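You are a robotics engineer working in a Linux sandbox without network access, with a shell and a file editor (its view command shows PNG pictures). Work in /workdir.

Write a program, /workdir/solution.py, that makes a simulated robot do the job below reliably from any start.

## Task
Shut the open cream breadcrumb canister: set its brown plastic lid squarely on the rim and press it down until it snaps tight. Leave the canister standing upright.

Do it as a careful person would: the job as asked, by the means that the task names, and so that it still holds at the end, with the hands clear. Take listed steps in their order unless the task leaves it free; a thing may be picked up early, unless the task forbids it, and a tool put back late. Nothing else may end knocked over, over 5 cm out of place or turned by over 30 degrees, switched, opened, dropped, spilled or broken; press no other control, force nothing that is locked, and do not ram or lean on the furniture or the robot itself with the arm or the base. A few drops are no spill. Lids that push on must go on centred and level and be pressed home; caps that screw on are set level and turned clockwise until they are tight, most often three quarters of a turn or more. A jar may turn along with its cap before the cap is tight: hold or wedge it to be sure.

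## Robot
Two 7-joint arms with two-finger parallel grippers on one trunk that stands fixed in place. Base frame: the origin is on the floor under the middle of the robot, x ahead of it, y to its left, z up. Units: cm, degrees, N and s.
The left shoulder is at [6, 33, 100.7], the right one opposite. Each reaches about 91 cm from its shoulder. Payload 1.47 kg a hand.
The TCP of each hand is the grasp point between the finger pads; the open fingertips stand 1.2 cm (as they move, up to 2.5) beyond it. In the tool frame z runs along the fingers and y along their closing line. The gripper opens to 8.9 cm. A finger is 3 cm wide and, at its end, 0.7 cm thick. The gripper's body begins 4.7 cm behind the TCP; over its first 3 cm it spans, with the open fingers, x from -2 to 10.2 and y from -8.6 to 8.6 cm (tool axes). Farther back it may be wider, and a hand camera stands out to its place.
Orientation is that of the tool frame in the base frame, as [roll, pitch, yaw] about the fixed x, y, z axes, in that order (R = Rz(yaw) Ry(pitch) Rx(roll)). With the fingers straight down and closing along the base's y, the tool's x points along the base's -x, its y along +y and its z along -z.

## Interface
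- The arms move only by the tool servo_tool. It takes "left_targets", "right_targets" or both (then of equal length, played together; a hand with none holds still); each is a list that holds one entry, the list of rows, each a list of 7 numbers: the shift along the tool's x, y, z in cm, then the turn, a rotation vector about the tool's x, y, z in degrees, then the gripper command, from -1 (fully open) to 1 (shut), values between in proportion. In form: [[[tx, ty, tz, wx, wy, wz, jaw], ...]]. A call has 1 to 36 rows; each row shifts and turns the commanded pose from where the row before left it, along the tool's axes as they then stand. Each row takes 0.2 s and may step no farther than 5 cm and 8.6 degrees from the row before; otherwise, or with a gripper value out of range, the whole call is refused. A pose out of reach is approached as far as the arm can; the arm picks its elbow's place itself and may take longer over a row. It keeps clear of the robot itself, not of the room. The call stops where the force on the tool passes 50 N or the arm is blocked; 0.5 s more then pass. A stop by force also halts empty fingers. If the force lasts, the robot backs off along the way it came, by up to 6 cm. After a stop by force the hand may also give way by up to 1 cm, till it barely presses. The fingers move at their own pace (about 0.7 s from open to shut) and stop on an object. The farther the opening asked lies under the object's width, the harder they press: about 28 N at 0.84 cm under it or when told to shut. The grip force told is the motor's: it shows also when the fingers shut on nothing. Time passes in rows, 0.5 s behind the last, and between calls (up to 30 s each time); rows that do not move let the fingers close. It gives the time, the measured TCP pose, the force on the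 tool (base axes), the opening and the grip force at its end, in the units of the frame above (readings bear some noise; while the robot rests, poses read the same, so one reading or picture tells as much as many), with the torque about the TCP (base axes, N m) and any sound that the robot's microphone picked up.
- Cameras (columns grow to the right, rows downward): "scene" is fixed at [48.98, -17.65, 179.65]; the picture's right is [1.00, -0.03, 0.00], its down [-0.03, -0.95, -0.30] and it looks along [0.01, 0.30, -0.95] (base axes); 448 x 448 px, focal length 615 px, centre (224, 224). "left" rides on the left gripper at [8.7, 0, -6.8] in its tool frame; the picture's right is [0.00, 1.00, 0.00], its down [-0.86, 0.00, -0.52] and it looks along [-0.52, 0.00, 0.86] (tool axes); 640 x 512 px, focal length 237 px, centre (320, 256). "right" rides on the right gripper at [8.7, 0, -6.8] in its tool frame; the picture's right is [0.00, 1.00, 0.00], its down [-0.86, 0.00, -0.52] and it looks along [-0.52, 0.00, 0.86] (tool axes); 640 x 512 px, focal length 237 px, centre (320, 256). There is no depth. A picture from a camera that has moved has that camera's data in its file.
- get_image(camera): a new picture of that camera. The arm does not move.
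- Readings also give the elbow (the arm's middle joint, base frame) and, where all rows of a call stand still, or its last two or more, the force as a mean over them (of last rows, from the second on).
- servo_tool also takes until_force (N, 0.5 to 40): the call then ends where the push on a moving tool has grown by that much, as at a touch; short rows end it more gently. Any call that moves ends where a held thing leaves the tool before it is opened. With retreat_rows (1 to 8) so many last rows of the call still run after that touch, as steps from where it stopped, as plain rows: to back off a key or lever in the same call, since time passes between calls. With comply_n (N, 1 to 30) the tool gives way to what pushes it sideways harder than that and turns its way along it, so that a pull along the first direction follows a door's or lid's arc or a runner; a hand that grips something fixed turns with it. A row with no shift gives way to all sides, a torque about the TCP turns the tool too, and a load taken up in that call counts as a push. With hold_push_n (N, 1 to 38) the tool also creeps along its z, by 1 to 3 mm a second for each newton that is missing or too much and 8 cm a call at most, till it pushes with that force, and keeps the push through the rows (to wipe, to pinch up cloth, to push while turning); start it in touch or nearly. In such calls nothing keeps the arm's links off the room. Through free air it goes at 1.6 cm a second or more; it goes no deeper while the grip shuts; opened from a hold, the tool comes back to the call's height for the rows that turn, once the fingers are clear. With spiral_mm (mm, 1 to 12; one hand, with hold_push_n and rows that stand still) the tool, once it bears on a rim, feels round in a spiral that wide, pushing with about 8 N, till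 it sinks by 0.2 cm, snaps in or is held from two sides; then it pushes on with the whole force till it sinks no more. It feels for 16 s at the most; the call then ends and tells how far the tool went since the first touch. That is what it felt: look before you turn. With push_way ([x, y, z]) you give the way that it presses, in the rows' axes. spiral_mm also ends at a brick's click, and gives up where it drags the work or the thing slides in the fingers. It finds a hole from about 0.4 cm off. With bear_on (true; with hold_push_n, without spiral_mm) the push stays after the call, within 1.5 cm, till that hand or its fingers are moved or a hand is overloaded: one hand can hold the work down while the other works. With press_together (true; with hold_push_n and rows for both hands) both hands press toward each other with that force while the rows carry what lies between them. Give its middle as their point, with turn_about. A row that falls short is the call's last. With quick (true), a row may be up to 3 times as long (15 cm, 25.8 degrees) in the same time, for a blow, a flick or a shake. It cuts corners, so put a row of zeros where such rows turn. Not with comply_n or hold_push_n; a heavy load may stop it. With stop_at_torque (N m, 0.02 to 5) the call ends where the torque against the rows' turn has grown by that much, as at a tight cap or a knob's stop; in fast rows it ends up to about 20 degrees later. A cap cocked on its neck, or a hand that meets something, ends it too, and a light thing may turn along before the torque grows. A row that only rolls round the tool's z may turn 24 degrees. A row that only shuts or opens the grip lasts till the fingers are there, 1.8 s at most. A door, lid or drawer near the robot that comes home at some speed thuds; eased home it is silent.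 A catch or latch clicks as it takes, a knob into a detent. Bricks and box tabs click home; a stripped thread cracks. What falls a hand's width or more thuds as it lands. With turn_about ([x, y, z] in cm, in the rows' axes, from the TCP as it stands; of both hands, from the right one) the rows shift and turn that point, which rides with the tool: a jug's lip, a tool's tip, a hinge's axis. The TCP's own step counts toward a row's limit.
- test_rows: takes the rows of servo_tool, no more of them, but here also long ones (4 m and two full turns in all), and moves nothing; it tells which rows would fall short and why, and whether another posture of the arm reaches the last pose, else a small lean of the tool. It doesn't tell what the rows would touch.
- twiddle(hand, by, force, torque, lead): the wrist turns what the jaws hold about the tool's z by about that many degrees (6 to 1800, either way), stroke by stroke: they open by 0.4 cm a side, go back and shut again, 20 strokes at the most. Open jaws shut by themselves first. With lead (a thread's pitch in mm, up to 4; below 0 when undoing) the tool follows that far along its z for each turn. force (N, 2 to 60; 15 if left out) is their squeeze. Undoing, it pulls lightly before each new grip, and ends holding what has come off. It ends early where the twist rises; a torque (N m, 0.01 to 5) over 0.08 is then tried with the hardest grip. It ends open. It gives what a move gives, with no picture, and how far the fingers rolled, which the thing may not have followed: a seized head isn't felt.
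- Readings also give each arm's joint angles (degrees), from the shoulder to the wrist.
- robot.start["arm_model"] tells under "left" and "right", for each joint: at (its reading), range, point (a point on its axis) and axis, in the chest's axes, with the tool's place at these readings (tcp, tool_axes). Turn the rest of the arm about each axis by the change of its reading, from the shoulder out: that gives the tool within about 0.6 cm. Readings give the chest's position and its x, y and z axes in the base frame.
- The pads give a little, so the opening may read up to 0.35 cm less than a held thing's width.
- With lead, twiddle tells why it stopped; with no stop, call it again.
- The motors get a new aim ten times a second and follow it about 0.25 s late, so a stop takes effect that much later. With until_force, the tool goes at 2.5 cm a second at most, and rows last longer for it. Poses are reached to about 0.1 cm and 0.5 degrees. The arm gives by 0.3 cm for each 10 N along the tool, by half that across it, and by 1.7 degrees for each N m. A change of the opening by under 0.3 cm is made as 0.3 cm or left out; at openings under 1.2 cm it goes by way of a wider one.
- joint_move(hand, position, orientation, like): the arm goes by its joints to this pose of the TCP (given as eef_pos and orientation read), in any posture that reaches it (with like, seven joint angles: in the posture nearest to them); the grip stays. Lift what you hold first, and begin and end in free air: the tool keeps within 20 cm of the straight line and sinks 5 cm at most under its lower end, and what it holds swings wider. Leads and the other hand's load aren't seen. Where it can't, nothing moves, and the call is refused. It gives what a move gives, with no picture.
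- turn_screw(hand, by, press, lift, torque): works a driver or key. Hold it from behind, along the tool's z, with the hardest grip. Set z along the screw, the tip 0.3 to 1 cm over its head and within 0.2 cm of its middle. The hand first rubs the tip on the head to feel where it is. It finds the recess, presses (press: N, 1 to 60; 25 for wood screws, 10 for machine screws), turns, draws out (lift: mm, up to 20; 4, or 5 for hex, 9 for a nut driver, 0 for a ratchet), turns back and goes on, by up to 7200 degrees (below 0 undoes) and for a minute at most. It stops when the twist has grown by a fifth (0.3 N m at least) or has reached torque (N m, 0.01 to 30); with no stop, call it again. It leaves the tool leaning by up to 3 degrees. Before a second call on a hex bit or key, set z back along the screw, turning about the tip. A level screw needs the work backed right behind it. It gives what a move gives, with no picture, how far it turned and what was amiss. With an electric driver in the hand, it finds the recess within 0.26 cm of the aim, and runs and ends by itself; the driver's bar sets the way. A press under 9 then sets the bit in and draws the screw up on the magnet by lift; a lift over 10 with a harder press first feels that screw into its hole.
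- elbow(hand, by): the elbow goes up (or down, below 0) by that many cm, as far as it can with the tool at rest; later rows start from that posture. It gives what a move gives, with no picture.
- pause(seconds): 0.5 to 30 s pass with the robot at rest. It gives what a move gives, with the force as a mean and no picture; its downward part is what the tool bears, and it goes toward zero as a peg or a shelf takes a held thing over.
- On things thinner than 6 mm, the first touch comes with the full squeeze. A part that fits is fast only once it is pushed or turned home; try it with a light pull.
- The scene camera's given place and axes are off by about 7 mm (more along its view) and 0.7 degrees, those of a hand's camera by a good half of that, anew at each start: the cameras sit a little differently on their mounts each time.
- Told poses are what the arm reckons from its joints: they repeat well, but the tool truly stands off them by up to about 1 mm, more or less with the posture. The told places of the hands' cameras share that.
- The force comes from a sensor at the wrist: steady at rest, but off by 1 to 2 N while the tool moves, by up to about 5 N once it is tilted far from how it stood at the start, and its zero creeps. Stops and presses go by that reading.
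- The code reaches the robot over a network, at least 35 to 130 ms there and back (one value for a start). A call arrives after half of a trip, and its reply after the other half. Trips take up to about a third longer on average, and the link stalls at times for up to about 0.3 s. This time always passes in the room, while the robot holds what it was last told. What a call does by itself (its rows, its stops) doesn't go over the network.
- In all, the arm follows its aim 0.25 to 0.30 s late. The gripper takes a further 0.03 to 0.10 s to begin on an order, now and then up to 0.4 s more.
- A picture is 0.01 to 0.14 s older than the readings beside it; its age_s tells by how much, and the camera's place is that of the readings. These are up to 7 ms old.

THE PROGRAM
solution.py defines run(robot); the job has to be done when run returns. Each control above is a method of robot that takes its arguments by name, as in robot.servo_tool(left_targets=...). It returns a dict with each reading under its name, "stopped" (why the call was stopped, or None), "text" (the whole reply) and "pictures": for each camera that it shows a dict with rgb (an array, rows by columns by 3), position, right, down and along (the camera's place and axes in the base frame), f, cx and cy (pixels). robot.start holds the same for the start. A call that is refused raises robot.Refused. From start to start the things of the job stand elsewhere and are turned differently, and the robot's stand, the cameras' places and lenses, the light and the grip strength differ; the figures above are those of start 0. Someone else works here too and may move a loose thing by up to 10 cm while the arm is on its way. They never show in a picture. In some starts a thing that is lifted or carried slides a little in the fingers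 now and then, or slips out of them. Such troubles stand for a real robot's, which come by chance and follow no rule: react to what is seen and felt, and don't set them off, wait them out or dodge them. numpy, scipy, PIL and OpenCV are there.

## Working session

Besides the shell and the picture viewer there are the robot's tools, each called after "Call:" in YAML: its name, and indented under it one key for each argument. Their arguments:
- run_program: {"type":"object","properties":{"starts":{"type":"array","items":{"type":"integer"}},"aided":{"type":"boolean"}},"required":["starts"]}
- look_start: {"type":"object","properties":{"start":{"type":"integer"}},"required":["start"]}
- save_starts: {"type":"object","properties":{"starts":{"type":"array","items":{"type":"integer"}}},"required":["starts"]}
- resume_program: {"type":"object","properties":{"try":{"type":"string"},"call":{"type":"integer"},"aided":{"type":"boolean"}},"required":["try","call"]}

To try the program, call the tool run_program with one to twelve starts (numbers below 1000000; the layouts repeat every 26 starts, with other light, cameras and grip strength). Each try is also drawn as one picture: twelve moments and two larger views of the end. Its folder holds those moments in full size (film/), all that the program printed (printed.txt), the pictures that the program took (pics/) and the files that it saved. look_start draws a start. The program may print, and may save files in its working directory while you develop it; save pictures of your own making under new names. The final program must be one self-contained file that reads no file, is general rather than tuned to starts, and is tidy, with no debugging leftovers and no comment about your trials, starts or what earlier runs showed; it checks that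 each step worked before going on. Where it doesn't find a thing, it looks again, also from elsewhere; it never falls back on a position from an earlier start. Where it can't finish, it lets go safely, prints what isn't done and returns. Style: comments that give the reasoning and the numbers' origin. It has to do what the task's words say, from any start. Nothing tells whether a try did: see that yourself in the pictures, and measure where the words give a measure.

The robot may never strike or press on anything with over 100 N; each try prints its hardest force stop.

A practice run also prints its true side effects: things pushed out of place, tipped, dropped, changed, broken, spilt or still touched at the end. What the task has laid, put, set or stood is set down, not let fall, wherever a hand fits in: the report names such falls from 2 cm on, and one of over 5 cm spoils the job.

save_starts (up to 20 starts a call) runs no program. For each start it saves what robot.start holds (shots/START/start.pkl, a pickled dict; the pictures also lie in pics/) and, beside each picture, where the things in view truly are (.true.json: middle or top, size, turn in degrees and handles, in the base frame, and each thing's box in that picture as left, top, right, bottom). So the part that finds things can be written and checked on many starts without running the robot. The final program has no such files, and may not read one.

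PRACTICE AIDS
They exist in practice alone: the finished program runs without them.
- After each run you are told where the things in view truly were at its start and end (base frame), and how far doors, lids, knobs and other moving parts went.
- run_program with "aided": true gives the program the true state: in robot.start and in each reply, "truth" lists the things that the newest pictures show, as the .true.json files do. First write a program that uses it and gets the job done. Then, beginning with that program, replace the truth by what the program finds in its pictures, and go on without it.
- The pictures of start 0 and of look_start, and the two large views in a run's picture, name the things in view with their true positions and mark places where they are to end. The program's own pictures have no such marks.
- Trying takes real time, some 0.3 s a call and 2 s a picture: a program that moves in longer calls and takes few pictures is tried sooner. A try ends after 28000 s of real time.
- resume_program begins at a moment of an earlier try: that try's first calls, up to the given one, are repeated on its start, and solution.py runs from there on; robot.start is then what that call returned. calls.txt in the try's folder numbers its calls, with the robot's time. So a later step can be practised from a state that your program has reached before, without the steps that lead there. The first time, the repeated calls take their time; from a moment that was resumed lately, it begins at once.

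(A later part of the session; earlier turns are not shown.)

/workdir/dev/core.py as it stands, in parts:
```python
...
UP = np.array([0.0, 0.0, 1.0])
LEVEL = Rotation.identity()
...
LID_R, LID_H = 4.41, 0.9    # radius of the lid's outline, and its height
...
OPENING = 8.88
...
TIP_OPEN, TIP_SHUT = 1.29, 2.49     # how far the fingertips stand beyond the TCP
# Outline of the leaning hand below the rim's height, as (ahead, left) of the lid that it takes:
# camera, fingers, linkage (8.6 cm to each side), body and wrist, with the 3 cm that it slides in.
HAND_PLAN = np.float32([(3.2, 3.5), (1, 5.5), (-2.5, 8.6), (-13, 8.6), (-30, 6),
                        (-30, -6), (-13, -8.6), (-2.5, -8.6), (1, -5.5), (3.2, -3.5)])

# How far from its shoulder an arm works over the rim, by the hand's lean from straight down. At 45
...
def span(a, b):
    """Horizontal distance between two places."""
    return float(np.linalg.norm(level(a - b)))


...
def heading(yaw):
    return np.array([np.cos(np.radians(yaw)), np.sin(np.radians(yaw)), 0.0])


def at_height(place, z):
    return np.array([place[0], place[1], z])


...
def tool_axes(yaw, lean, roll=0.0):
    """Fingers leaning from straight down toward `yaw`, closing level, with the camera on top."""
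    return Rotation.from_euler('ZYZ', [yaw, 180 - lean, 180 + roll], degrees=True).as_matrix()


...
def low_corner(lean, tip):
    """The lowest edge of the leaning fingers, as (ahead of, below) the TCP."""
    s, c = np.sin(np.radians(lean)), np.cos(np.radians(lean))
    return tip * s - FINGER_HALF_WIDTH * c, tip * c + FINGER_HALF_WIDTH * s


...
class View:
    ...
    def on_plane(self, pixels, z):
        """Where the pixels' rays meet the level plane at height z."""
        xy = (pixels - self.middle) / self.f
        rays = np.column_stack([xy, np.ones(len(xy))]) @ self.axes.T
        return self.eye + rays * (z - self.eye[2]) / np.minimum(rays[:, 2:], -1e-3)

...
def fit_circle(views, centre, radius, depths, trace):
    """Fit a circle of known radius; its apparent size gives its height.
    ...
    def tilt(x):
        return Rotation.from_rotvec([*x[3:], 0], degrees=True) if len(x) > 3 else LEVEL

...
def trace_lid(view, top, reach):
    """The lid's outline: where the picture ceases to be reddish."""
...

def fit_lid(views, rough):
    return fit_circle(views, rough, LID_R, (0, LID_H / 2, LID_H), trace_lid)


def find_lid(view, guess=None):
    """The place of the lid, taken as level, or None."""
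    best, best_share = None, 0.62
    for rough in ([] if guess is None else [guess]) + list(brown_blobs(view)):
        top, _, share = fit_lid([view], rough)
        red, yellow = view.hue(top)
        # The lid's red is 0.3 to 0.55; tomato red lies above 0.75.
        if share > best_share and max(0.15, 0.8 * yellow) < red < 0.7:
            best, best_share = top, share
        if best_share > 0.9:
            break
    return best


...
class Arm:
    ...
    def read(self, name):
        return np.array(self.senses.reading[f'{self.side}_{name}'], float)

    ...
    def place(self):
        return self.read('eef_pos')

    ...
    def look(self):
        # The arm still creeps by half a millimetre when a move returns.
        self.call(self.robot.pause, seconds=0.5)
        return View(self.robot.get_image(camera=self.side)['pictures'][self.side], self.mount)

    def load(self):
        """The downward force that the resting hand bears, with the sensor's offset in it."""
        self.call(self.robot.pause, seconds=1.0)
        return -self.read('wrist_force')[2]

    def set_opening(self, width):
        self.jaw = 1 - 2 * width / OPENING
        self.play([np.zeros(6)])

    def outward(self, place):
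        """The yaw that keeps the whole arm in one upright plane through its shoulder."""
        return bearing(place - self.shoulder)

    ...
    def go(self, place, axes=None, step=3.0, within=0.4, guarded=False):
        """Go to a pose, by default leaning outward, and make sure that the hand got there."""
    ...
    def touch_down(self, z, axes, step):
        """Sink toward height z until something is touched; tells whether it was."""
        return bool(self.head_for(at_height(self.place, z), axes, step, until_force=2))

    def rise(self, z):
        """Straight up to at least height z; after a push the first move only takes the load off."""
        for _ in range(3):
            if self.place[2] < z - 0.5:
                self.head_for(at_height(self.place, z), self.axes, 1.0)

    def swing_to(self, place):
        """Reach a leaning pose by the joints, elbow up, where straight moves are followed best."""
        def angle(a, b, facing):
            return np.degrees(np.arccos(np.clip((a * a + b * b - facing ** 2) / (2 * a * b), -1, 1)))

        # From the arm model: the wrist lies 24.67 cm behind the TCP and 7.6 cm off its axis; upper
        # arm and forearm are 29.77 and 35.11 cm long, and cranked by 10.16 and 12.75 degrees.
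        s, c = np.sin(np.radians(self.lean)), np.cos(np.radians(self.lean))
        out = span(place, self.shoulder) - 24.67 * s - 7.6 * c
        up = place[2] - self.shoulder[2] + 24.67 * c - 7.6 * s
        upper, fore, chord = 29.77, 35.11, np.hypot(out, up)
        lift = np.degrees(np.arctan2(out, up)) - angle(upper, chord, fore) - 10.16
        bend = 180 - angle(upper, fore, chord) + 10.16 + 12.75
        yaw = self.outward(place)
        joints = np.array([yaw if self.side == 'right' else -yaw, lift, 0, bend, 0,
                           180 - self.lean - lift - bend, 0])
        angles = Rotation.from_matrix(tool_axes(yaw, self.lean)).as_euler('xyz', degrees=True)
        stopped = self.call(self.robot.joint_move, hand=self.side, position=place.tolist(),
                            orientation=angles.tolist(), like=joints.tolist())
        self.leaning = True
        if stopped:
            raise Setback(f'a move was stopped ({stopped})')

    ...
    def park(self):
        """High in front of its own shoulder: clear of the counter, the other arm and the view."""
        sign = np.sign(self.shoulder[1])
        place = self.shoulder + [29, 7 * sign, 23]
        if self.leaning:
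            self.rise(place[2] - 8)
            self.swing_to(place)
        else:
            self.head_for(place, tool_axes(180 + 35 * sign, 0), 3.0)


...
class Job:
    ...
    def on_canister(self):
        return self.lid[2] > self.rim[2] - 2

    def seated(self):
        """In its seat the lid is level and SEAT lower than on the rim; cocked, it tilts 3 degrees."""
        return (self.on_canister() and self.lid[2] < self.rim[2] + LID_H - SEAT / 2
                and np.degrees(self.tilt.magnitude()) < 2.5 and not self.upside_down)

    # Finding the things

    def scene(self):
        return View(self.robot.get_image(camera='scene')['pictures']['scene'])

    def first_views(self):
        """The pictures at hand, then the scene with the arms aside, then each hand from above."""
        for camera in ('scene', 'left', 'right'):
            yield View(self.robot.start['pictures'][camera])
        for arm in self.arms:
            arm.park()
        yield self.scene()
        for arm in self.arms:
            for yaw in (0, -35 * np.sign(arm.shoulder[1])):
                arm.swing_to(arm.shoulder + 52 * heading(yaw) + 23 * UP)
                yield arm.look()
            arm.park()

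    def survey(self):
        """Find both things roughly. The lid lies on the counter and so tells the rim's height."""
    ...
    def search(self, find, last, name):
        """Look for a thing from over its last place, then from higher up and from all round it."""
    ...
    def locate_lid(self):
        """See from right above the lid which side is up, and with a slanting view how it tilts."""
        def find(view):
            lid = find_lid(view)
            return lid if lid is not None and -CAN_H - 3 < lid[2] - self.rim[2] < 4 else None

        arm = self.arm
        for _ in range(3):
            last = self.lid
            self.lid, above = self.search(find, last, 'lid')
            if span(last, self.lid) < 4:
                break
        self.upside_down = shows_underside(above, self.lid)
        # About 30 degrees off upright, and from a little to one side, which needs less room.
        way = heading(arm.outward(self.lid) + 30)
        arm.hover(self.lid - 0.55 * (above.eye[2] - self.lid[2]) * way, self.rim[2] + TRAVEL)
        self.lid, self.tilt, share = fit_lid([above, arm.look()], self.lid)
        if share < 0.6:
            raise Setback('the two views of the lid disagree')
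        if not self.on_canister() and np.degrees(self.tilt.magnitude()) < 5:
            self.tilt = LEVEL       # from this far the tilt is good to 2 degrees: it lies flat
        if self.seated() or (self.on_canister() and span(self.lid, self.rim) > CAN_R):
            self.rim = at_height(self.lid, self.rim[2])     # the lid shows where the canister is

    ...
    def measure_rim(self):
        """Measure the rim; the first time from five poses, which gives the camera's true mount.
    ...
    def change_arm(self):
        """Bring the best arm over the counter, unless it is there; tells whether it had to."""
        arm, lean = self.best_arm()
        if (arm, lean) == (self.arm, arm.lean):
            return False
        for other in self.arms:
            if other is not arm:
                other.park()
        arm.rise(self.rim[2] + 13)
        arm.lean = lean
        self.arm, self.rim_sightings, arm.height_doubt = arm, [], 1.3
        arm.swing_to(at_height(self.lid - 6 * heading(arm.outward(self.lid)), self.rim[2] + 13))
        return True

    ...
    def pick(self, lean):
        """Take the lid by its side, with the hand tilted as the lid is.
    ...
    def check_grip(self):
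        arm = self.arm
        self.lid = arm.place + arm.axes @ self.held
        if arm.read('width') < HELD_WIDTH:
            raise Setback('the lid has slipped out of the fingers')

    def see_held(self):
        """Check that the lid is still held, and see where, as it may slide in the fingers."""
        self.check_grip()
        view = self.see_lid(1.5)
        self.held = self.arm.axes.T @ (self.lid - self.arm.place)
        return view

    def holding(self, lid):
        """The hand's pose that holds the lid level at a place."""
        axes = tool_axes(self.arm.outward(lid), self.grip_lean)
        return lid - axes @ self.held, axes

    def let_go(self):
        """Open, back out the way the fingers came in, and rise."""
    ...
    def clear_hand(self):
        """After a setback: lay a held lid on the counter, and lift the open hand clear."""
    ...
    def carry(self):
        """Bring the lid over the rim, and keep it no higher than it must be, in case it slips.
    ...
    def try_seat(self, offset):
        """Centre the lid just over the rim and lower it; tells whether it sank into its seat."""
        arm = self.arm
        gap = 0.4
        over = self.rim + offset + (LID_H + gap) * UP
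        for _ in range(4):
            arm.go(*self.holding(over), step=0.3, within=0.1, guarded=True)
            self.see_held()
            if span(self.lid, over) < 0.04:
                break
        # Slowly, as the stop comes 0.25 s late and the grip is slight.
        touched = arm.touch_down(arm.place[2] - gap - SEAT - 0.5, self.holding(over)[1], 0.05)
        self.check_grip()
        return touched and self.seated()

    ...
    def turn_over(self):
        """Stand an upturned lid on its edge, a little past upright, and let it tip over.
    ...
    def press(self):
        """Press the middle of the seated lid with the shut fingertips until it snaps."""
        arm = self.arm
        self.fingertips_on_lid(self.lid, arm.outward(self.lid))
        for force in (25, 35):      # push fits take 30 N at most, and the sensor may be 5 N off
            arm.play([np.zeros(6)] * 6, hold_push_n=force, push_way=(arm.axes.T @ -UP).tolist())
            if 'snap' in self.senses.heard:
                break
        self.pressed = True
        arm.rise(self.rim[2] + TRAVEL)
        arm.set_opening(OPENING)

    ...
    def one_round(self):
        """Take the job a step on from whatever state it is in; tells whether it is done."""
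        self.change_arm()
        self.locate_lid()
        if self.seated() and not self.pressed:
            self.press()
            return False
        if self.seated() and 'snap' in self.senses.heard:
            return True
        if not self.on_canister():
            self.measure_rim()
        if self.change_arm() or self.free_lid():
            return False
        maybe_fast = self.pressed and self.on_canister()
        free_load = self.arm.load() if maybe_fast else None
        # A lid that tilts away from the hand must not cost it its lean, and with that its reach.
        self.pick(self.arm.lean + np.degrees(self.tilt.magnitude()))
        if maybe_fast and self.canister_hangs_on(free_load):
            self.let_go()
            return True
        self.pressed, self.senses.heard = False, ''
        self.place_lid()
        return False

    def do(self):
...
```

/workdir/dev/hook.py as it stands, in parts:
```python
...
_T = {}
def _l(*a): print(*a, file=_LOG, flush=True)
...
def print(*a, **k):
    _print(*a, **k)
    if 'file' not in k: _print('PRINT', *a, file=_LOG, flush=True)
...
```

```bash
cd /workdir && python - <<'EOF'
import re
s=open('dev/core.py').read()
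old=s[s.index("def fit_lid(views, rough):"):s.index("def find_lid(view")]
new='''def trace_lid_top(view, top, reach):
    """The part of that outline where the lid's side is hidden, and so the top edge for certain."""
    pixels = trace_lid(view, top, reach)
    points = view.on_plane(pixels, top[2])
    return pixels[np.sum((points - top) * (view.eye - points), axis=1) < 0]


'''
s=s.replace(old,new)
s=s.replace("top, _, share = fit_lid([view], rough)","top, _, share = fit_circle([view], rough, LID_R, (0, LID_H / 2, LID_H), trace_lid)")
s=s.replace("self.lid, self.tilt, share = fit_lid([above, arm.look()], self.lid)","self.lid, self.tilt, share = fit_circle([above, arm.look()], self.lid, LID_R, (0,),\n                                                trace_lid_top)")
s=s.replace("""        if not self.on_canister() and np.degrees(self.tilt.magnitude()) < 5:
            self.tilt = LEVEL       # from this far the tilt is good to 2 degrees: it lies flat
""","""        if not self.on_canister() and np.degrees(self.tilt.magnitude()) < 7:
            self.tilt = LEVEL       # from this far the tilt is good to 4 degrees: it lies flat
""")
open('dev/core.py','w').write(s)
EOF
cat > dev/x6.py <<'EOF'
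def _run(robot):
    J = Job(robot); A = J.arm = J.arms[1]; A.leaning = True; A.mount = np.array([0, .28, -.09, .22, .08, .11]); A.height_doubt = .4
    J.rim = np.array([64.72, 6.85, 101.89]); J.lid = np.array([64.69, 6.85, 102.24]); J.home = np.array([52, -14, 90.9]); J.grip_lean = 45
    _l(robot.start['text'][:1500])
    A.set_opening(OPENING); _l(J.senses.reading['text'][:1500])
    J.let_go(); J.locate_lid(); _l([t for t in robot.get_image(camera='right')['truth'] if 'breadcrumb' in t['name']])
    free = A.load(); _l('free', free); J.pick(45); _l('gripped', A.load() - free)
    for dz in (0.3, 0.3, 0.3, 0.5):
        A.go(A.place + dz * UP, A.axes, step=0.1); _l('load', A.load() - free); A.look()
    A.touch_down(A.place[2] - 1.5, A.axes, 0.05); J.let_go()
EOF
cat dev/core.py dev/hook.py dev/x6.py > solution.py
```

```text
(no output)
```

Call:
resume_program:
  try: "020_start8"
  call: 270
  aided: true

```text
start 8: the program ran to its end; ended at 537 s after 44 calls; force stops 0; side effects: tray was pushed out of place; picture: runs/021_start8/film.png
truly, at the start (base frame, cm): breadcrumb canister middle [63.8, 6.7, 96.0], turned -6.0 degrees; breadcrumb canister lid middle [52.3, -14.1, 90.4], turned -135.0 degrees
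truly, at the end (base frame, cm): breadcrumb canister middle [65.1, 6.9, 96.0], turned -2.0 degrees; breadcrumb canister lid middle [65.0, 6.9, 102.0], turned -146.0 degrees; top right drawer unit drawer middle [60.7, -18.3, 78.1], slid to 0.0 (shut 0.0, open 47.5)
truly, parts that move: top right drawer unit drawer slides from 0 (shut) to 475 (open) mm: 0 at the start, 0 to 0 on the way, 0 at the end; second right drawer unit drawer slides from 0 (shut) to 475 (open) mm: 0 at the start, 0 to 0 on the way, 0 at the end; third right drawer unit drawer slides from 0 (shut) to 475 (open) mm: 0 at the start, 0 to 0 on the way, 0 at the end
```

```bash
cd /workdir && grep -v -E "^(left|right)_|^chest" runs/021_start8/log.txt | cut -c1-330 | head -70
```

```text
time: 476.5
right joints allow a turn about the tool's z of: [220.0, -220.0]
stopped in row 28 (right hand): the force on the tool changed by as much as was asked; the commanded pose now lies on the row's line, as far along as the tool got
1  servo r n1  [ 63.71   6.32 103.5 ] [179.9 -45.1  34.1] F [ 1.1 -0.9  0. ] w 8.89 q [23, 18, 12, 104, -11, 14, 8] t 477.9  snap
time: 477.9
right joints allow a turn about the tool's z of: [220.0, -220.0]
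heard: snap
2 let_go servo r n1  [ 63.71   6.33 103.51] [179.9 -45.1  34.1] F [ 1.2 -1.  -0.1] w 8.89 q [23, 18, 12, 104, -11, 14, 8] t 478.7  
3 let_go servo r n11 {'until_f': 8.0} [ 61.27   4.68 103.8 ] [179.9 -45.1  34.1] F [ 1.3 -0.9 -0.3] w 8.89 q [21, 12, 13, 111, -10, 12, 8] t 481.6  
4 let_go servo r n5  [ 61.29   4.63 107.94] [179.9 -45.1  34.2] F [ 1.2 -0.8 -0.3] w 8.89 q [20, 10, 14, 108, -7, 18, 5] t 483.3  
5 locate_lid/search servo r n1  [ 62.99   5.73 109.81] [179.9 -45.   34.1] F [ 1.2 -1.   0. ] w 8.89 q [21, 13, 14, 100, -8, 22, 5] t 484.3  
7 locate_lid/search IMG right true lid [ 64.7   6.9 102.5   0. ] rim [ 64.7   6.9 102.    0. ]
8 locate_lid servo r n4  [ 58.5   -3.29 107.94] [179.9 -45.   30.1] F [ 1.3 -0.9 -0.1] w 8.89 q [16, -3, 14, 122, 3, 15, -3] t 488.2  
10 locate_lid IMG right true lid [ 64.7   6.9 102.5   0. ] rim [ 64.7   6.9 102.    0. ]
  == locate_lid lid [ 64.67   6.86 102.25] rim [ 64.67   6.86 101.89] tilt 0.4  held None None 
11  IMG right true lid [ 64.7   6.9 102.5   0. ] rim [ 64.7   6.9 102.    0. ]
[{'name': 'breadcrumb canister', 'centre': [64.7, 6.9, 96.0], 'size': [8.4, 8.4, 12.0], 'yaw': 1.0, 'tilt': 0, 'foot_top_z': [90.0, 102.0]}, {'name': 'breadcrumb canister lid', 'centre': [64.7, 6.9, 102.0], 'size': [9.1, 8.9, 0.9], 'yaw': -144.0, 'tilt': 0, 'foot_top_z': [101.5, 102.4]}]
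free 0.2
13 pick servo r n3  [ 61.36   4.55 107.9 ] [-179.6  -44.7   33.6] F [ 1.2 -1.  -0.1] w 8.89 q [20, 10, 15, 107, -6, 19, 5] t 493.7  
14 pick servo r n1 {'until_f': 8.0} [ 61.26   4.59 106.02] [-179.6  -44.6   34.1] F [ 1.4 -0.8 -0.1] w 8.89 q [20, 11, 15, 109, -7, 16, 5] t 495.0  
16 pick/see_lid IMG right true lid [ 64.7   6.9 102.5   0. ] rim [ 64.7   6.9 102.    0. ]
17 pick servo r n6 {'until_f': 8.0} [ 61.73   4.85 103.44] [-179.6  -44.6   34.1] F [ 1.2 -0.8  0.1] w 8.89 q [20, 14, 14, 110, -9, 12, 6] t 498.4  
18 pick servo r n9 {'until_f': 8.0} [ 63.79   6.27 103.49] [-179.5  -44.6   33.6] F [ 0.6 -0.7  0.1] w 8.89 q [22, 18, 12, 104, -11, 14, 8] t 500.8  
20 pick/see_lid IMG right true lid [ 64.8   7.  102.5   0. ] rim [ 64.8   7.  102.    0. ]
21 pick servo r n1  [ 63.8    6.23 103.62] [-179.3  -44.7   33.4] F [ 0.2 -1.3  2.1] w 8.61 q [22, 18, 13, 104, -10, 14, 8] t 503.4  
23 pick/see_held/see_lid IMG right true lid [ 64.9   7.  102.5   0. ] rim [ 64.9   6.9 102.    0. ]
  == see_held lid [ 64.93   6.9  102.24] rim [ 64.67   6.86 101.89] tilt 0.4  held [-0.03  0.08  1.91]  
  == pick lid [ 64.93   6.9  102.24] rim [ 64.67   6.86 101.89] tilt 0.0  held [-0.03  0.08  1.91] None [ 0.    0.28 -0.09  0.22  0.08  0.11]
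gripped -2.7
25  servo r n3  [ 63.83   6.24 103.71] [-179.6  -44.5   33.6] F [ 1.  -0.7 -1.4] w 8.61 q [22, 18, 12, 103, -11, 15, 8] t 507.9  
load 1.0
28  IMG right true lid [ 65.    7.  102.6   0. ] rim [ 65.    7.  102.2   0. ]
29  servo r n3  [ 63.85   6.27 104.11] [-179.5  -44.6   33.5] F [ 1.3 -1.  -1.3] w 8.61 q [22, 18, 13, 103, -10, 15, 8] t 512.0  
load 1.2
32  IMG right true lid [ 65.    7.  102.9   0. ] rim [ 65.    7.  102.5   0. ]
33  servo r n3  [ 63.85   6.24 104.33] [-179.5  -44.6   33.5] F [ 1.3 -0.8 -1.5] w 8.61 q [22, 18, 13, 103, -10, 16, 8] t 516.1  
load 1.4000000000000001
36  IMG right true lid [ 65.    7.  103.2   0. ] rim [ 65.    7.  102.7   0. ]
37  servo r n6  [ 63.86   6.25 104.88] [-179.5  -44.6   33.6] F [ 1.3 -0.9 -1.4] w 8.61 q [22, 17, 13, 102, -10, 16, 8] t 520.8  
load 1.2
40  IMG right true lid [ 65.    7.  103.8   0. ] rim [ 65.    7.  103.3   0. ]
41  servo r n31 {'until_f': 2} [ 63.87   6.2  103.64] [-179.5  -44.6   33.6] F [ 1.3 -1.1 -0.7] w 8.61 q [22, 18, 12, 104, -11, 14, 8] t 530.5  
42 let_go servo r n1  [ 63.88   6.22 103.52] [-179.5  -44.6   33.6] F [ 1.4 -0.9 -0.2] w 8.89 q [22, 18, 12, 104, -11, 14, 8] t 531.9  
43 let_go servo r n11 {'until_f': 8.0} [ 61.33   4.52 103.83] [-179.6  -44.6   33.6] F [ 1.5 -1.  -0.1] w 8.89 q [21, 12, 14, 111, -9, 12, 7] t 534.7  
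44 let_go servo r n5  [ 61.3    4.54 107.89] [-179.5  -44.6   33.5] F [ 1.1 -0.9 -0.4] w 8.89 q [20, 10, 15, 107, -6, 19, 5] t 537.2  
```

View /workdir/runs/020_start8/film.png

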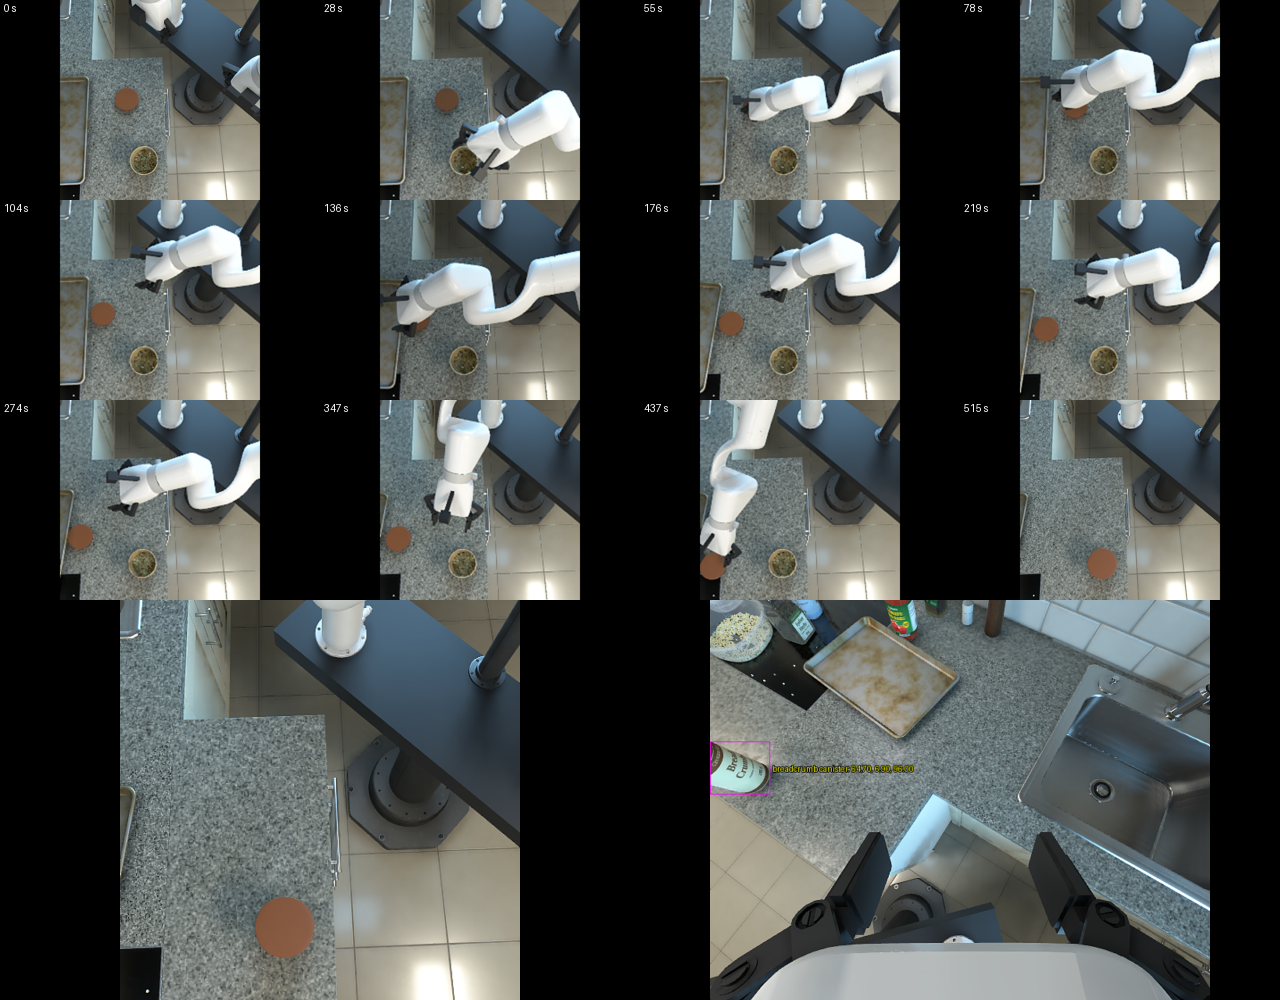

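```bash
cd /workdir && python - <<'EOF'
s=open('dev/core.py').read()
def rep(a,b):
    global s
    assert s.count(a)==1,(s.count(a),a)
    s=s.replace(a,b)
rep('''# Outline of the leaning hand below the rim's height, as (ahead, left) of the lid that it takes:
# camera, fingers, linkage (8.6 cm to each side), body and wrist, with the 3 cm that it slides in.
HAND_PLAN = np.float32([(3.2, 3.5), (1, 5.5), (-2.5, 8.6), (-13, 8.6), (-30, 6),
                        (-30, -6), (-13, -8.6), (-2.5, -8.6), (1, -5.5), (3.2, -3.5)])
''','''# Half the outline of the leaning hand below the rim's height, as (ahead of, beside) the lid that it
# takes: camera, fingers, linkage, and the forearm, which is cranked sideways behind the wrist.
HALF_PLAN = [(3.2, 3.5), (1, 5.5), (-2.5, 8.6), (-13, 8.6), (-19, 11), (-38, 11)]
HAND_PLAN = np.float32(HALF_PLAN + [(x, -y) for x, y in reversed(HALF_PLAN)])
''')
rep('''    def swing_to(self, place):''','''    def swing_to(self, place, lean):''')
rep('''        s, c = np.sin(np.radians(self.lean)), np.cos(np.radians(self.lean))
        out =''','''        s, c = np.sin(np.radians(lean)), np.cos(np.radians(lean))
        out =''')
rep('''        joints = np.array([yaw if self.side == 'right' else -yaw, lift, 0, bend, 0,
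                           180 - self.lean - lift - bend, 0])
        angles = Rotation.from_matrix(tool_axes(yaw, self.lean))''','''        joints = np.array([yaw if self.side == 'right' else -yaw, lift, 0, bend, 0,
                           180 - lean - lift - bend, 0])
        angles = Rotation.from_matrix(tool_axes(yaw, lean))''')
rep('''            self.swing_to(place)
''','''            self.swing_to(place, 15)    # leaning more, the elbow would have no room
''')
rep("arm.swing_to(arm.shoulder + 52 * heading(yaw) + 23 * UP)","arm.swing_to(arm.shoulder + 52 * heading(yaw) + 23 * UP, arm.lean)")
rep('''        arm.swing_to(at_height(self.lid - 6 * heading(arm.outward(self.lid)), self.rim[2] + 13))
''','''        behind = self.lid - 6 * heading(arm.outward(self.lid))
        arm.swing_to(at_height(behind, self.rim[2] + 13), lean)
''')
rep('''        if not self.on_canister() and np.degrees(self.tilt.magnitude()) < 7:
            self.tilt = LEVEL       # from this far the tilt is good to 4 degrees: it lies flat
''','''        # On the counter the tilt is good to 4 degrees; propped on a thing 1 cm high, it is 7 or more.
        if not self.on_canister() and (np.degrees(self.tilt.magnitude()) < 7
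                                       or span(self.lid, self.home) < 2):
            self.tilt = LEVEL
''')
rep("return touched and self.seated()","return (touched and self.seated()) or self.snapped()")
rep('''    # Finding the things
''','''    def snapped(self):
        return 'snap' in self.senses.heard

    # Finding the things
''')
rep("            if 'snap' in self.senses.heard:\n","            if self.snapped():\n")
rep("if self.seated() and 'snap' in self.senses.heard:","if self.seated() and self.snapped():")
open('dev/core.py','w').write(s)
EOF
cat > dev/x7.py <<'EOF'
# inject: off-centre releases on the rim, then normal recovery (no press until the last)
import zlib
def _run(robot):
    J = Job(robot); J.survey()
    seed = int(abs(J.lid[0] * 1000)); rng = np.random.default_rng(seed)
    todo = [(r, rng.uniform(0, 360)) for r in (0.35, 0.8, 1.6, 3.0)]
    real_place, real_press = J.place_lid, J.press
    def bad_place():
        if not todo: return real_place()
        r, a = todo.pop(0); J.carry(); A = J.arm
        A.go(*J.holding(J.rim + r * heading(a) + (LID_H + 0.7) * UP), step=0.3, within=0.15)
        _l('EV release', r, round(a - A.outward(J.rim)) % 360); J.let_go()
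    J.place_lid = bad_place
    J.survey = lambda: None
    try: J.do(); _l('EV done', _T)
    except GiveUp as e: _l('EV giveup', e)
    J.clear_hand(); J.arm.park()
EOF
cat dev/core.py dev/hook.py dev/x7.py > solution.py
```

```text
(no output)
```

Call:
run_program:
  starts: [4,8,9,10]
  aided: true

```text
start 4: the program ran to its end; ended at 234 s after 166 calls; force stops 0; side effects: none; picture: runs/022_start4/film.png
truly, at the start (base frame, cm): breadcrumb canister middle [73.2, 24.1, 96.0], turned 24.0 degrees; breadcrumb canister lid middle [52.3, -7.1, 90.4], turned -135.0 degrees; top right drawer unit drawer middle [60.7, -11.2, 78.1], slid to 0.0 (shut 0.0, open 47.5)
truly, at the end (base frame, cm): breadcrumb canister middle [73.2, 24.1, 96.0], turned 24.0 degrees
truly, parts that move: top right drawer unit drawer slides from 0 (shut) to 475 (open) mm: 0 at the start, 0 to 0 on the way, 0 at the end; second right drawer unit drawer slides from 0 (shut) to 475 (open) mm: 0 at the start, 0 to 0 on the way, 0 at the end; third right drawer unit drawer slides from 0 (shut) to 475 (open) mm: 0 at the start, 0 to 0 on the way, 0 at the end

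start 8: the program ran to its end; ended at 240 s after 169 calls; force stops 0; side effects: none; picture: runs/022_start8/film.png
truly, at the start (base frame, cm): breadcrumb canister middle [63.8, 6.7, 96.0], turned -6.0 degrees; breadcrumb canister lid middle [52.3, -14.1, 90.4], turned -135.0 degrees
truly, at the end (base frame, cm): breadcrumb canister middle [63.8, 6.6, 96.0], turned -6.0 degrees
truly, parts that move: top right drawer unit drawer slides from 0 (shut) to 475 (open) mm: 0 at the start, 0 to 0 on the way, 0 at the end; second right drawer unit drawer slides from 0 (shut) to 475 (open) mm: 0 at the start, 0 to 0 on the way, 0 at the end; third right drawer unit drawer slides from 0 (shut) to 475 (open) mm: 0 at the start, 0 to 0 on the way, 0 at the end

start 9: the program ran to its end; ended at 262 s after 176 calls; force stops 0; side effects: none; picture: runs/022_start9/film.png
truly, at the start (base frame, cm): breadcrumb canister middle [71.5, 26.4, 96.0], turned -1.0 degrees; breadcrumb canister lid middle [48.8, -3.5, 90.4], turned -135.0 degrees
truly, at the end (base frame, cm): breadcrumb canister middle [71.5, 26.4, 96.0], turned -1.0 degrees; breadcrumb canister lid middle [71.5, 26.4, 101.9], turned -101.0 degrees
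truly, parts that move: top right drawer unit drawer slides from 0 (shut) to 475 (open) mm: 0 at the start, 0 to 0 on the way, 0 at the end; second right drawer unit drawer slides from 0 (shut) to 475 (open) mm: 0 at the start, 0 to 0 on the way, 0 at the end; third right drawer unit drawer slides from 0 (shut) to 475 (open) mm: 0 at the start, 0 to 0 on the way, 0 at the end

start 10: the program ran to its end; ended at 147 s after 89 calls; force stops 0; side effects: none; picture: runs/022_start10/film.png
truly, at the start (base frame, cm): breadcrumb canister middle [72.7, 21.1, 96.0], turned -165.0 degrees; breadcrumb canister lid middle [52.3, 0.0, 90.4], turned -135.0 degrees
truly, at the end (base frame, cm): breadcrumb canister middle [72.8, 21.2, 96.0], turned -165.0 degrees
truly, parts that move: top right drawer unit drawer slides from 0 (shut) to 475 (open) mm: 0 at the start, 0 to 0 on the way, 0 at the end; second right drawer unit drawer slides from 0 (shut) to 475 (open) mm: 0 at the start, 0 to 0 on the way, 0 at the end; third right drawer unit drawer slides from 0 (shut) to 475 (open) mm: 0 at the start, 0 to 0 on the way, 0 at the end
Starting over, as the grip on the lid is too shallow.
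```

```bash
cd /workdir && cat > dev/sm.py <<'EOF'
import sys,re,glob
# compact summary of a run: key events with the last truth
for d in sys.argv[1:]:
    print('#####',d); truth=''; 
    for l in open(d+'/log.txt'):
        l=re.sub(r' +',' ',l.rstrip())
        if ' IMG ' in l: truth=l.split('true ')[1].replace('[ ','[').replace(' ]',']'); continue
        m=re.match(r' == (locate_lid|pick|try_seat|press|drag|turn_over|check_rim|canister_hangs_on) lid (\[.*?\]) rim (\[.*?\]) (tilt \S+ ?(UPSIDE)?) held (None|\[.*?\]) ?(True|False)?',l)
        if m: print(' ',m[1][:6],m[2],m[4].strip(),m[7] or '', ('| '+truth) if m[1] in('locate_lid','pick','check_rim') else '')
        elif l.startswith(('EV','PRINT','Traceback')) or 'Error' in l: print(l[:170])
        elif re.search(r' (snap|thud|click|crack)\S*$',l) or ('stopped' in l and 'force on the tool chang' not in l): print('   !',l.split(' [')[0],l.split(' t ')[-1])
EOF
python dev/sm.py runs/022_start*
```

```text
##### runs/022_start10
  locate [52.23 -0.25 91.18] tilt 0.0  | lid [52.3 0. 90.9 0.] rim [72.7 21.1 102. 0.]
  pick [52.27 -0.08 90.79] tilt 0.0  | lid [52.3 0. 91. 0.] rim [72.7 21.1 102. 0.]
EV release 0.35 125
  locate [ 72.31 21.35 102.56] tilt 5.7  | lid [72.4 21.4 102.7 6.] rim [72.7 21.1 102. 0.]
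PRINT Starting over, as the grip on the lid is too shallow.
  locate [ 72.68 21.13 102.33] tilt 0.2  | lid [72.7 21.2 102.5 0.] rim [72.8 21.2 102. 0.]
   ! 77 press servo l n6 {'hold_pu': 25} 130.7 snap
  press [ 72.68 21.13 102.33] tilt 0.2  
  locate [ 72.75 21.09 102.21] tilt 0.2  | lid [72.8 21.2 102.4 0.] rim [72.8 21.2 102. 0.]
EV done {'rim': array([ 72.8, 21.2, 102. , 0. ]), 'lid': array([ 72.8, 21.2, 102.4, 0. ])}
##### runs/022_start4
  locate [52.17 -6.57 90.48] tilt 0.0  | lid [52.3 -7.1 90.9 0.] rim [73.2 24.1 102. 0.]
  pick [52.39 -7.02 90.82] tilt 0.0  | lid [52.4 -7.1 91. 0.] rim [73.2 24.1 102. 0.]
EV release 0.35 16
  locate [ 73.46 24.08 102.62] tilt 4.8  | lid [73.4 24.1 102.8 4.] rim [73.2 24.1 102. 0.]
  pick [ 73.47 24.08 102.63] tilt 0.0  | lid [73.4 24.1 102.8 5.] rim [73.2 24.1 102. 0.]
EV release 0.8 196
  locate [ 72.21 24.06 102.65] tilt 7.3  | lid [72.3 24.1 102.8 7.] rim [73.2 24.1 102. 0.]
  pick [ 72.27 24.1 102.63] tilt 0.0  | lid [72.3 24.1 102.8 8.] rim [73.2 24.1 102. 0.]
EV release 1.6 309
  locate [ 73.96 22.74 102.64] tilt 8.8  | lid [74. 22.8 102.79 9.] rim [73.2 24.1 102. 0.]
  pick [ 73.98 22.82 102.65] tilt 0.0  | lid [74. 22.8 102.79 10.] rim [73.2 24.1 102. 0.]
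EV release 3.0 31
  locate [ 75.89 25.37 102.47] tilt 10.8  | lid [75.8 25.4 102.59 12.] rim [73.2 24.1 102. 0.]
  pick [ 75.86 25.35 102.44] tilt 0.0  | lid [75.8 25.3 102.59 12.] rim [73.2 24.1 102. 0.]
  try_se [ 73.22 24.13 102.37] tilt 0.0 True 
  locate [ 73.19 24.18 102.36] tilt 0.7  | lid [73.2 24.1 102.5 0.] rim [73.2 24.1 102. 0.]
   ! 154 press servo l n6 {'hold_pu': 25} 219.6 snap
  press [ 73.19 24.18 102.36] tilt 0.7  
  locate [ 73.2 24.08 102.23] tilt 0.9  | lid [73.2 24.1 102.4 0.] rim [73.2 24.1 102. 0.]
EV done {'rim': array([ 73.2, 24.1, 102. , 0. ]), 'lid': array([ 73.2, 24.1, 102.4, 0. ])}
##### runs/022_start8
  locate [ 52.35 -14.33 90.66] tilt 0.0  | lid [52.3 -14.1 90.9 0.] rim [63.8 6.7 102. 0.]
  pick [ 52.32 -14.24 90.84] tilt 0.0  | lid [52.3 -14.2 91. 0.] rim [63.8 6.7 102. 0.]
EV release 0.35 287
  locate [ 63.56 6.22 102.6 ] tilt 6.1  | lid [63.6 6.3 102.8 6.] rim [63.8 6.7 102. 0.]
  pick [ 63.61 6.17 102.58] tilt 0.0  | lid [63.6 6.2 102.8 6.] rim [63.8 6.7 102. 0.]
EV release 0.8 310
  locate [ 63.84 5.9 102.65] tilt 6.4  | lid [63.9 5.9 102.8 7.] rim [63.8 6.7 102. 0.]
  pick [ 63.9 5.85 102.61] tilt 0.0  | lid [63.9 5.9 102.8 7.] rim [63.8 6.7 102. 0.]
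EV release 1.6 355
  locate [ 65.07 5.86 102.61] tilt 8.2  | lid [65.1 5.9 102.7 8.] rim [63.8 6.7 102. 0.]
  pick [ 65.13 5.75 102.56] tilt 0.0  | lid [65.1 5.8 102.69 9.] rim [63.8 6.6 102. 0.]
EV release 3.0 2
  locate [ 66.58 5.48 102.43] tilt 11.5  | lid [66.5 5.5 102.59 11.] rim [63.8 6.6 102. 0.]
  pick [ 66.5 5.37 102.43] tilt 0.0  | lid [66.5 5.4 102.59 14.] rim [63.8 6.6 102. 0.]
  try_se [ 63.8 6.6 102.4] tilt 0.0 True 
  locate [ 63.79 6.63 102.32] tilt 0.2  | lid [63.8 6.6 102.5 0.] rim [63.8 6.6 102. 0.]
   ! 157 press servo l n6 {'hold_pu': 25} 224.2 snap
  press [ 63.79 6.63 102.32] tilt 0.2  
  locate [ 63.82 6.63 102.19] tilt 0.6  | lid [63.8 6.6 102.4 0.] rim [63.8 6.6 102. 0.]
EV done {'rim': array([ 63.8, 6.6, 102. , 0. ]), 'lid': array([ 63.8, 6.6, 102.4, 0. ])}
##### runs/022_start9
  locate [48.77 -3.7 90.96] tilt 0.0  | lid [48.8 -3.5 90.9 0.] rim [71.5 26.4 102. 0.]
  pick [48.77 -3.58 90.82] tilt 0.0  | lid [48.8 -3.6 90.9 0.] rim [71.5 26.4 102. 0.]
EV release 0.35 157
  locate [ 70.95 26.52 102.62] tilt 6.0  | lid [71.1 26.5 102.7 6.] rim [71.5 26.4 102. 0.]
  pick [ 71.3 26.42 102.23] tilt 0.0  | lid [71.5 26.4 102.5 0.] rim [71.5 26.4 102. 0.]
EV release 0.8 157
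  locate [ 70.59 26.75 102.65] tilt 7.0  | lid [70.6 26.7 102.8 7.] rim [71.5 26.4 102. 0.]
  pick [ 70.63 26.69 102.62] tilt 0.0  | lid [70.7 26.7 102.8 7.] rim [71.5 26.4 102. 0.]
EV release 1.6 305
  locate [ 72.26 24.92 102.6 ] tilt 9.1  | lid [72.3 25. 102.79 9.] rim [71.5 26.4 102. 0.]
  pick [ 72.28 24.87 102.6 ] tilt 0.0  | lid [72.3 24.9 102.79 9.] rim [71.5 26.4 102. 0.]
EV release 3.0 78
  locate [ 72.32 29.38 102.41] tilt 10.8  | lid [72.4 29.3 102.59 12.] rim [71.5 26.4 102. 0.]
  pick [ 72.4 29.42 102.42] tilt 0.0  | lid [72.4 29.4 102.59 12.] rim [71.5 26.4 102. 0.]
  try_se [ 71.47 26.37 102.36] tilt 0.0 True 
  locate [ 71.45 26.41 102.35] tilt 0.7  | lid [71.5 26.4 102.5 0.] rim [71.5 26.4 102. 0.]
   ! 164 press servo l n6 {'hold_pu': 25} 244.5 snap
  press [ 71.45 26.41 102.35] tilt 0.7  
  locate [ 71.43 26.38 102.22] tilt 0.5  | lid [71.5 26.4 102.4 0.] rim [71.5 26.4 102. 0.]
EV done {'rim': array([ 71.5, 26.4, 102. , 0. ]), 'lid': array([ 71.5, 26.4, 102.4, 0. ])}
```

```bash
cd /workdir && cat > dev/x8.py <<'EOF'
# inject: turn the lid over first; then seat tries with a tilt in the grip
def _run(robot):
    J = Job(robot); J.survey()
    J.change_arm(); J.locate_lid(); J.measure_rim()
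    J.survey = lambda: None
    try:
        J.turn_over(); _l('EV turned')
    except Setback as e:
        _l('EV turn failed', e); J.clear_hand()
    real_place, real_hold = J.place_lid, J.holding
    def tilted_place():
        J.place_lid = real_place
        J.carry(); A = J.arm
        for rv in ((0, 4, 0), (0, -4, 0), (4, 0, 0)):
            yaw = A.outward(J.rim); T = Rotation.from_rotvec(Rotation.from_euler('z', yaw, degrees=True).apply(rv), degrees=True).as_matrix()
            def holding(lid):
                axes = T @ tool_axes(A.outward(lid), J.grip_lean); return lid - axes @ J.held, axes
            J.holding = holding; A.rise(J.rim[2] + 3.5); A.go(*holding(J.rim + 1.8 * UP))
            ok = J.try_seat(np.zeros(3)); z0 = J.lid[2] - J.rim[2]; J.see_held(); z1 = J.lid[2] - J.rim[2]; t1 = _T['lid'].copy(); f1 = A.read('wrist_force')
            A.touch_down(A.place[2] - 0.8, holding(J.rim)[1], 0.05); J.check_grip(); z2 = J.lid[2] - J.rim[2]; J.see_held()
            _l('EV tilt', rv, ok, 'z %.2f seen %.2f' % (z0, z1), t1, f1, '| again %.2f seen %.2f' % (z2, J.lid[2] - J.rim[2]), _T['lid'], A.read('wrist_force'), 'w', A.read('width'))
            if J.snapped(): break
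            if rv != (4, 0, 0):
                J.holding = real_hold; J.let_go(); J.locate_lid(); J.pick(A.lean + np.degrees(J.tilt.magnitude())); J.carry()
        J.holding = real_hold; J.let_go()
    J.place_lid = tilted_place
    try: J.do(); _l('EV done', _T)
    except GiveUp as e: _l('EV giveup', e)
    J.clear_hand(); J.arm.park()
EOF
cat dev/core.py dev/hook.py dev/x8.py > solution.py
```

```text
(no output)
```

Call:
run_program:
  starts: [4,8,9,10]
  aided: true

```text
start 4: the program ran to its end; ended at 285 s after 193 calls; force stops 0; side effects: none; picture: runs/023_start4/film.png
truly, at the start (base frame, cm): breadcrumb canister middle [73.2, 24.1, 96.0], turned 24.0 degrees; breadcrumb canister lid middle [52.3, -7.1, 90.4], turned -135.0 degrees; top right drawer unit drawer middle [60.7, -11.2, 78.1], slid to 0.0 (shut 0.0, open 47.5)
truly, at the end (base frame, cm): breadcrumb canister middle [73.2, 24.1, 96.0], turned 25.0 degrees
truly, parts that move: top right drawer unit drawer slides from 0 (shut) to 475 (open) mm: 0 at the start, 0 to 0 on the way, 0 at the end; second right drawer unit drawer slides from 0 (shut) to 475 (open) mm: 0 at the start, 0 to 0 on the way, 0 at the end; third right drawer unit drawer slides from 0 (shut) to 475 (open) mm: 0 at the start, 0 to 0 on the way, 0 at the end

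start 8: the program ran to its end; ended at 315 s after 206 calls; force stops 0; side effects: none; picture: runs/023_start8/film.png
truly, at the start (base frame, cm): breadcrumb canister middle [63.8, 6.7, 96.0], turned -6.0 degrees; breadcrumb canister lid middle [52.3, -14.1, 90.4], turned -135.0 degrees
truly, at the end (base frame, cm): breadcrumb canister middle [63.8, 6.6, 96.0], turned -7.0 degrees
truly, parts that move: top right drawer unit drawer slides from 0 (shut) to 475 (open) mm: 0 at the start, 0 to 0 on the way, 0 at the end; second right drawer unit drawer slides from 0 (shut) to 475 (open) mm: 0 at the start, 0 to 0 on the way, 0 at the end; third right drawer unit drawer slides from 0 (shut) to 475 (open) mm: 0 at the start, 0 to 0 on the way, 0 at the end

start 9: the program ran to its end; ended at 354 s after 218 calls; force stops 0; side effects: none; picture: runs/023_start9/film.png
truly, at the start (base frame, cm): breadcrumb canister middle [71.5, 26.4, 96.0], turned -1.0 degrees; breadcrumb canister lid middle [48.8, -3.5, 90.4], turned -135.0 degrees
truly, at the end (base frame, cm): breadcrumb canister middle [71.5, 26.4, 96.0], turned 0.0 degrees; breadcrumb canister lid middle [71.5, 26.4, 101.9], turned 167.0 degrees
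truly, parts that move: top right drawer unit drawer slides from 0 (shut) to 475 (open) mm: 0 at the start, 0 to 0 on the way, 0 at the end; second right drawer unit drawer slides from 0 (shut) to 475 (open) mm: 0 at the start, 0 to 0 on the way, 0 at the end; third right drawer unit drawer slides from 0 (shut) to 475 (open) mm: 0 at the start, 0 to 0 on the way, 0 at the end

start 10: the program ran to its end; ended at 360 s after 227 calls; force stops 0; side effects: none; picture: runs/023_start10/film.png
truly, at the start (base frame, cm): breadcrumb canister middle [72.7, 21.1, 96.0], turned -165.0 degrees; breadcrumb canister lid middle [52.3, 0.0, 90.4], turned -135.0 degrees
truly, at the end (base frame, cm): breadcrumb canister middle [72.7, 21.1, 96.0], turned -164.0 degrees
truly, parts that move: top right drawer unit drawer slides from 0 (shut) to 475 (open) mm: 0 at the start, 0 to 0 on the way, 0 at the end; second right drawer unit drawer slides from 0 (shut) to 475 (open) mm: 0 at the start, 0 to 0 on the way, 0 at the end; third right drawer unit drawer slides from 0 (shut) to 475 (open) mm: 0 at the start, 0 to 0 on the way, 0 at the end
```

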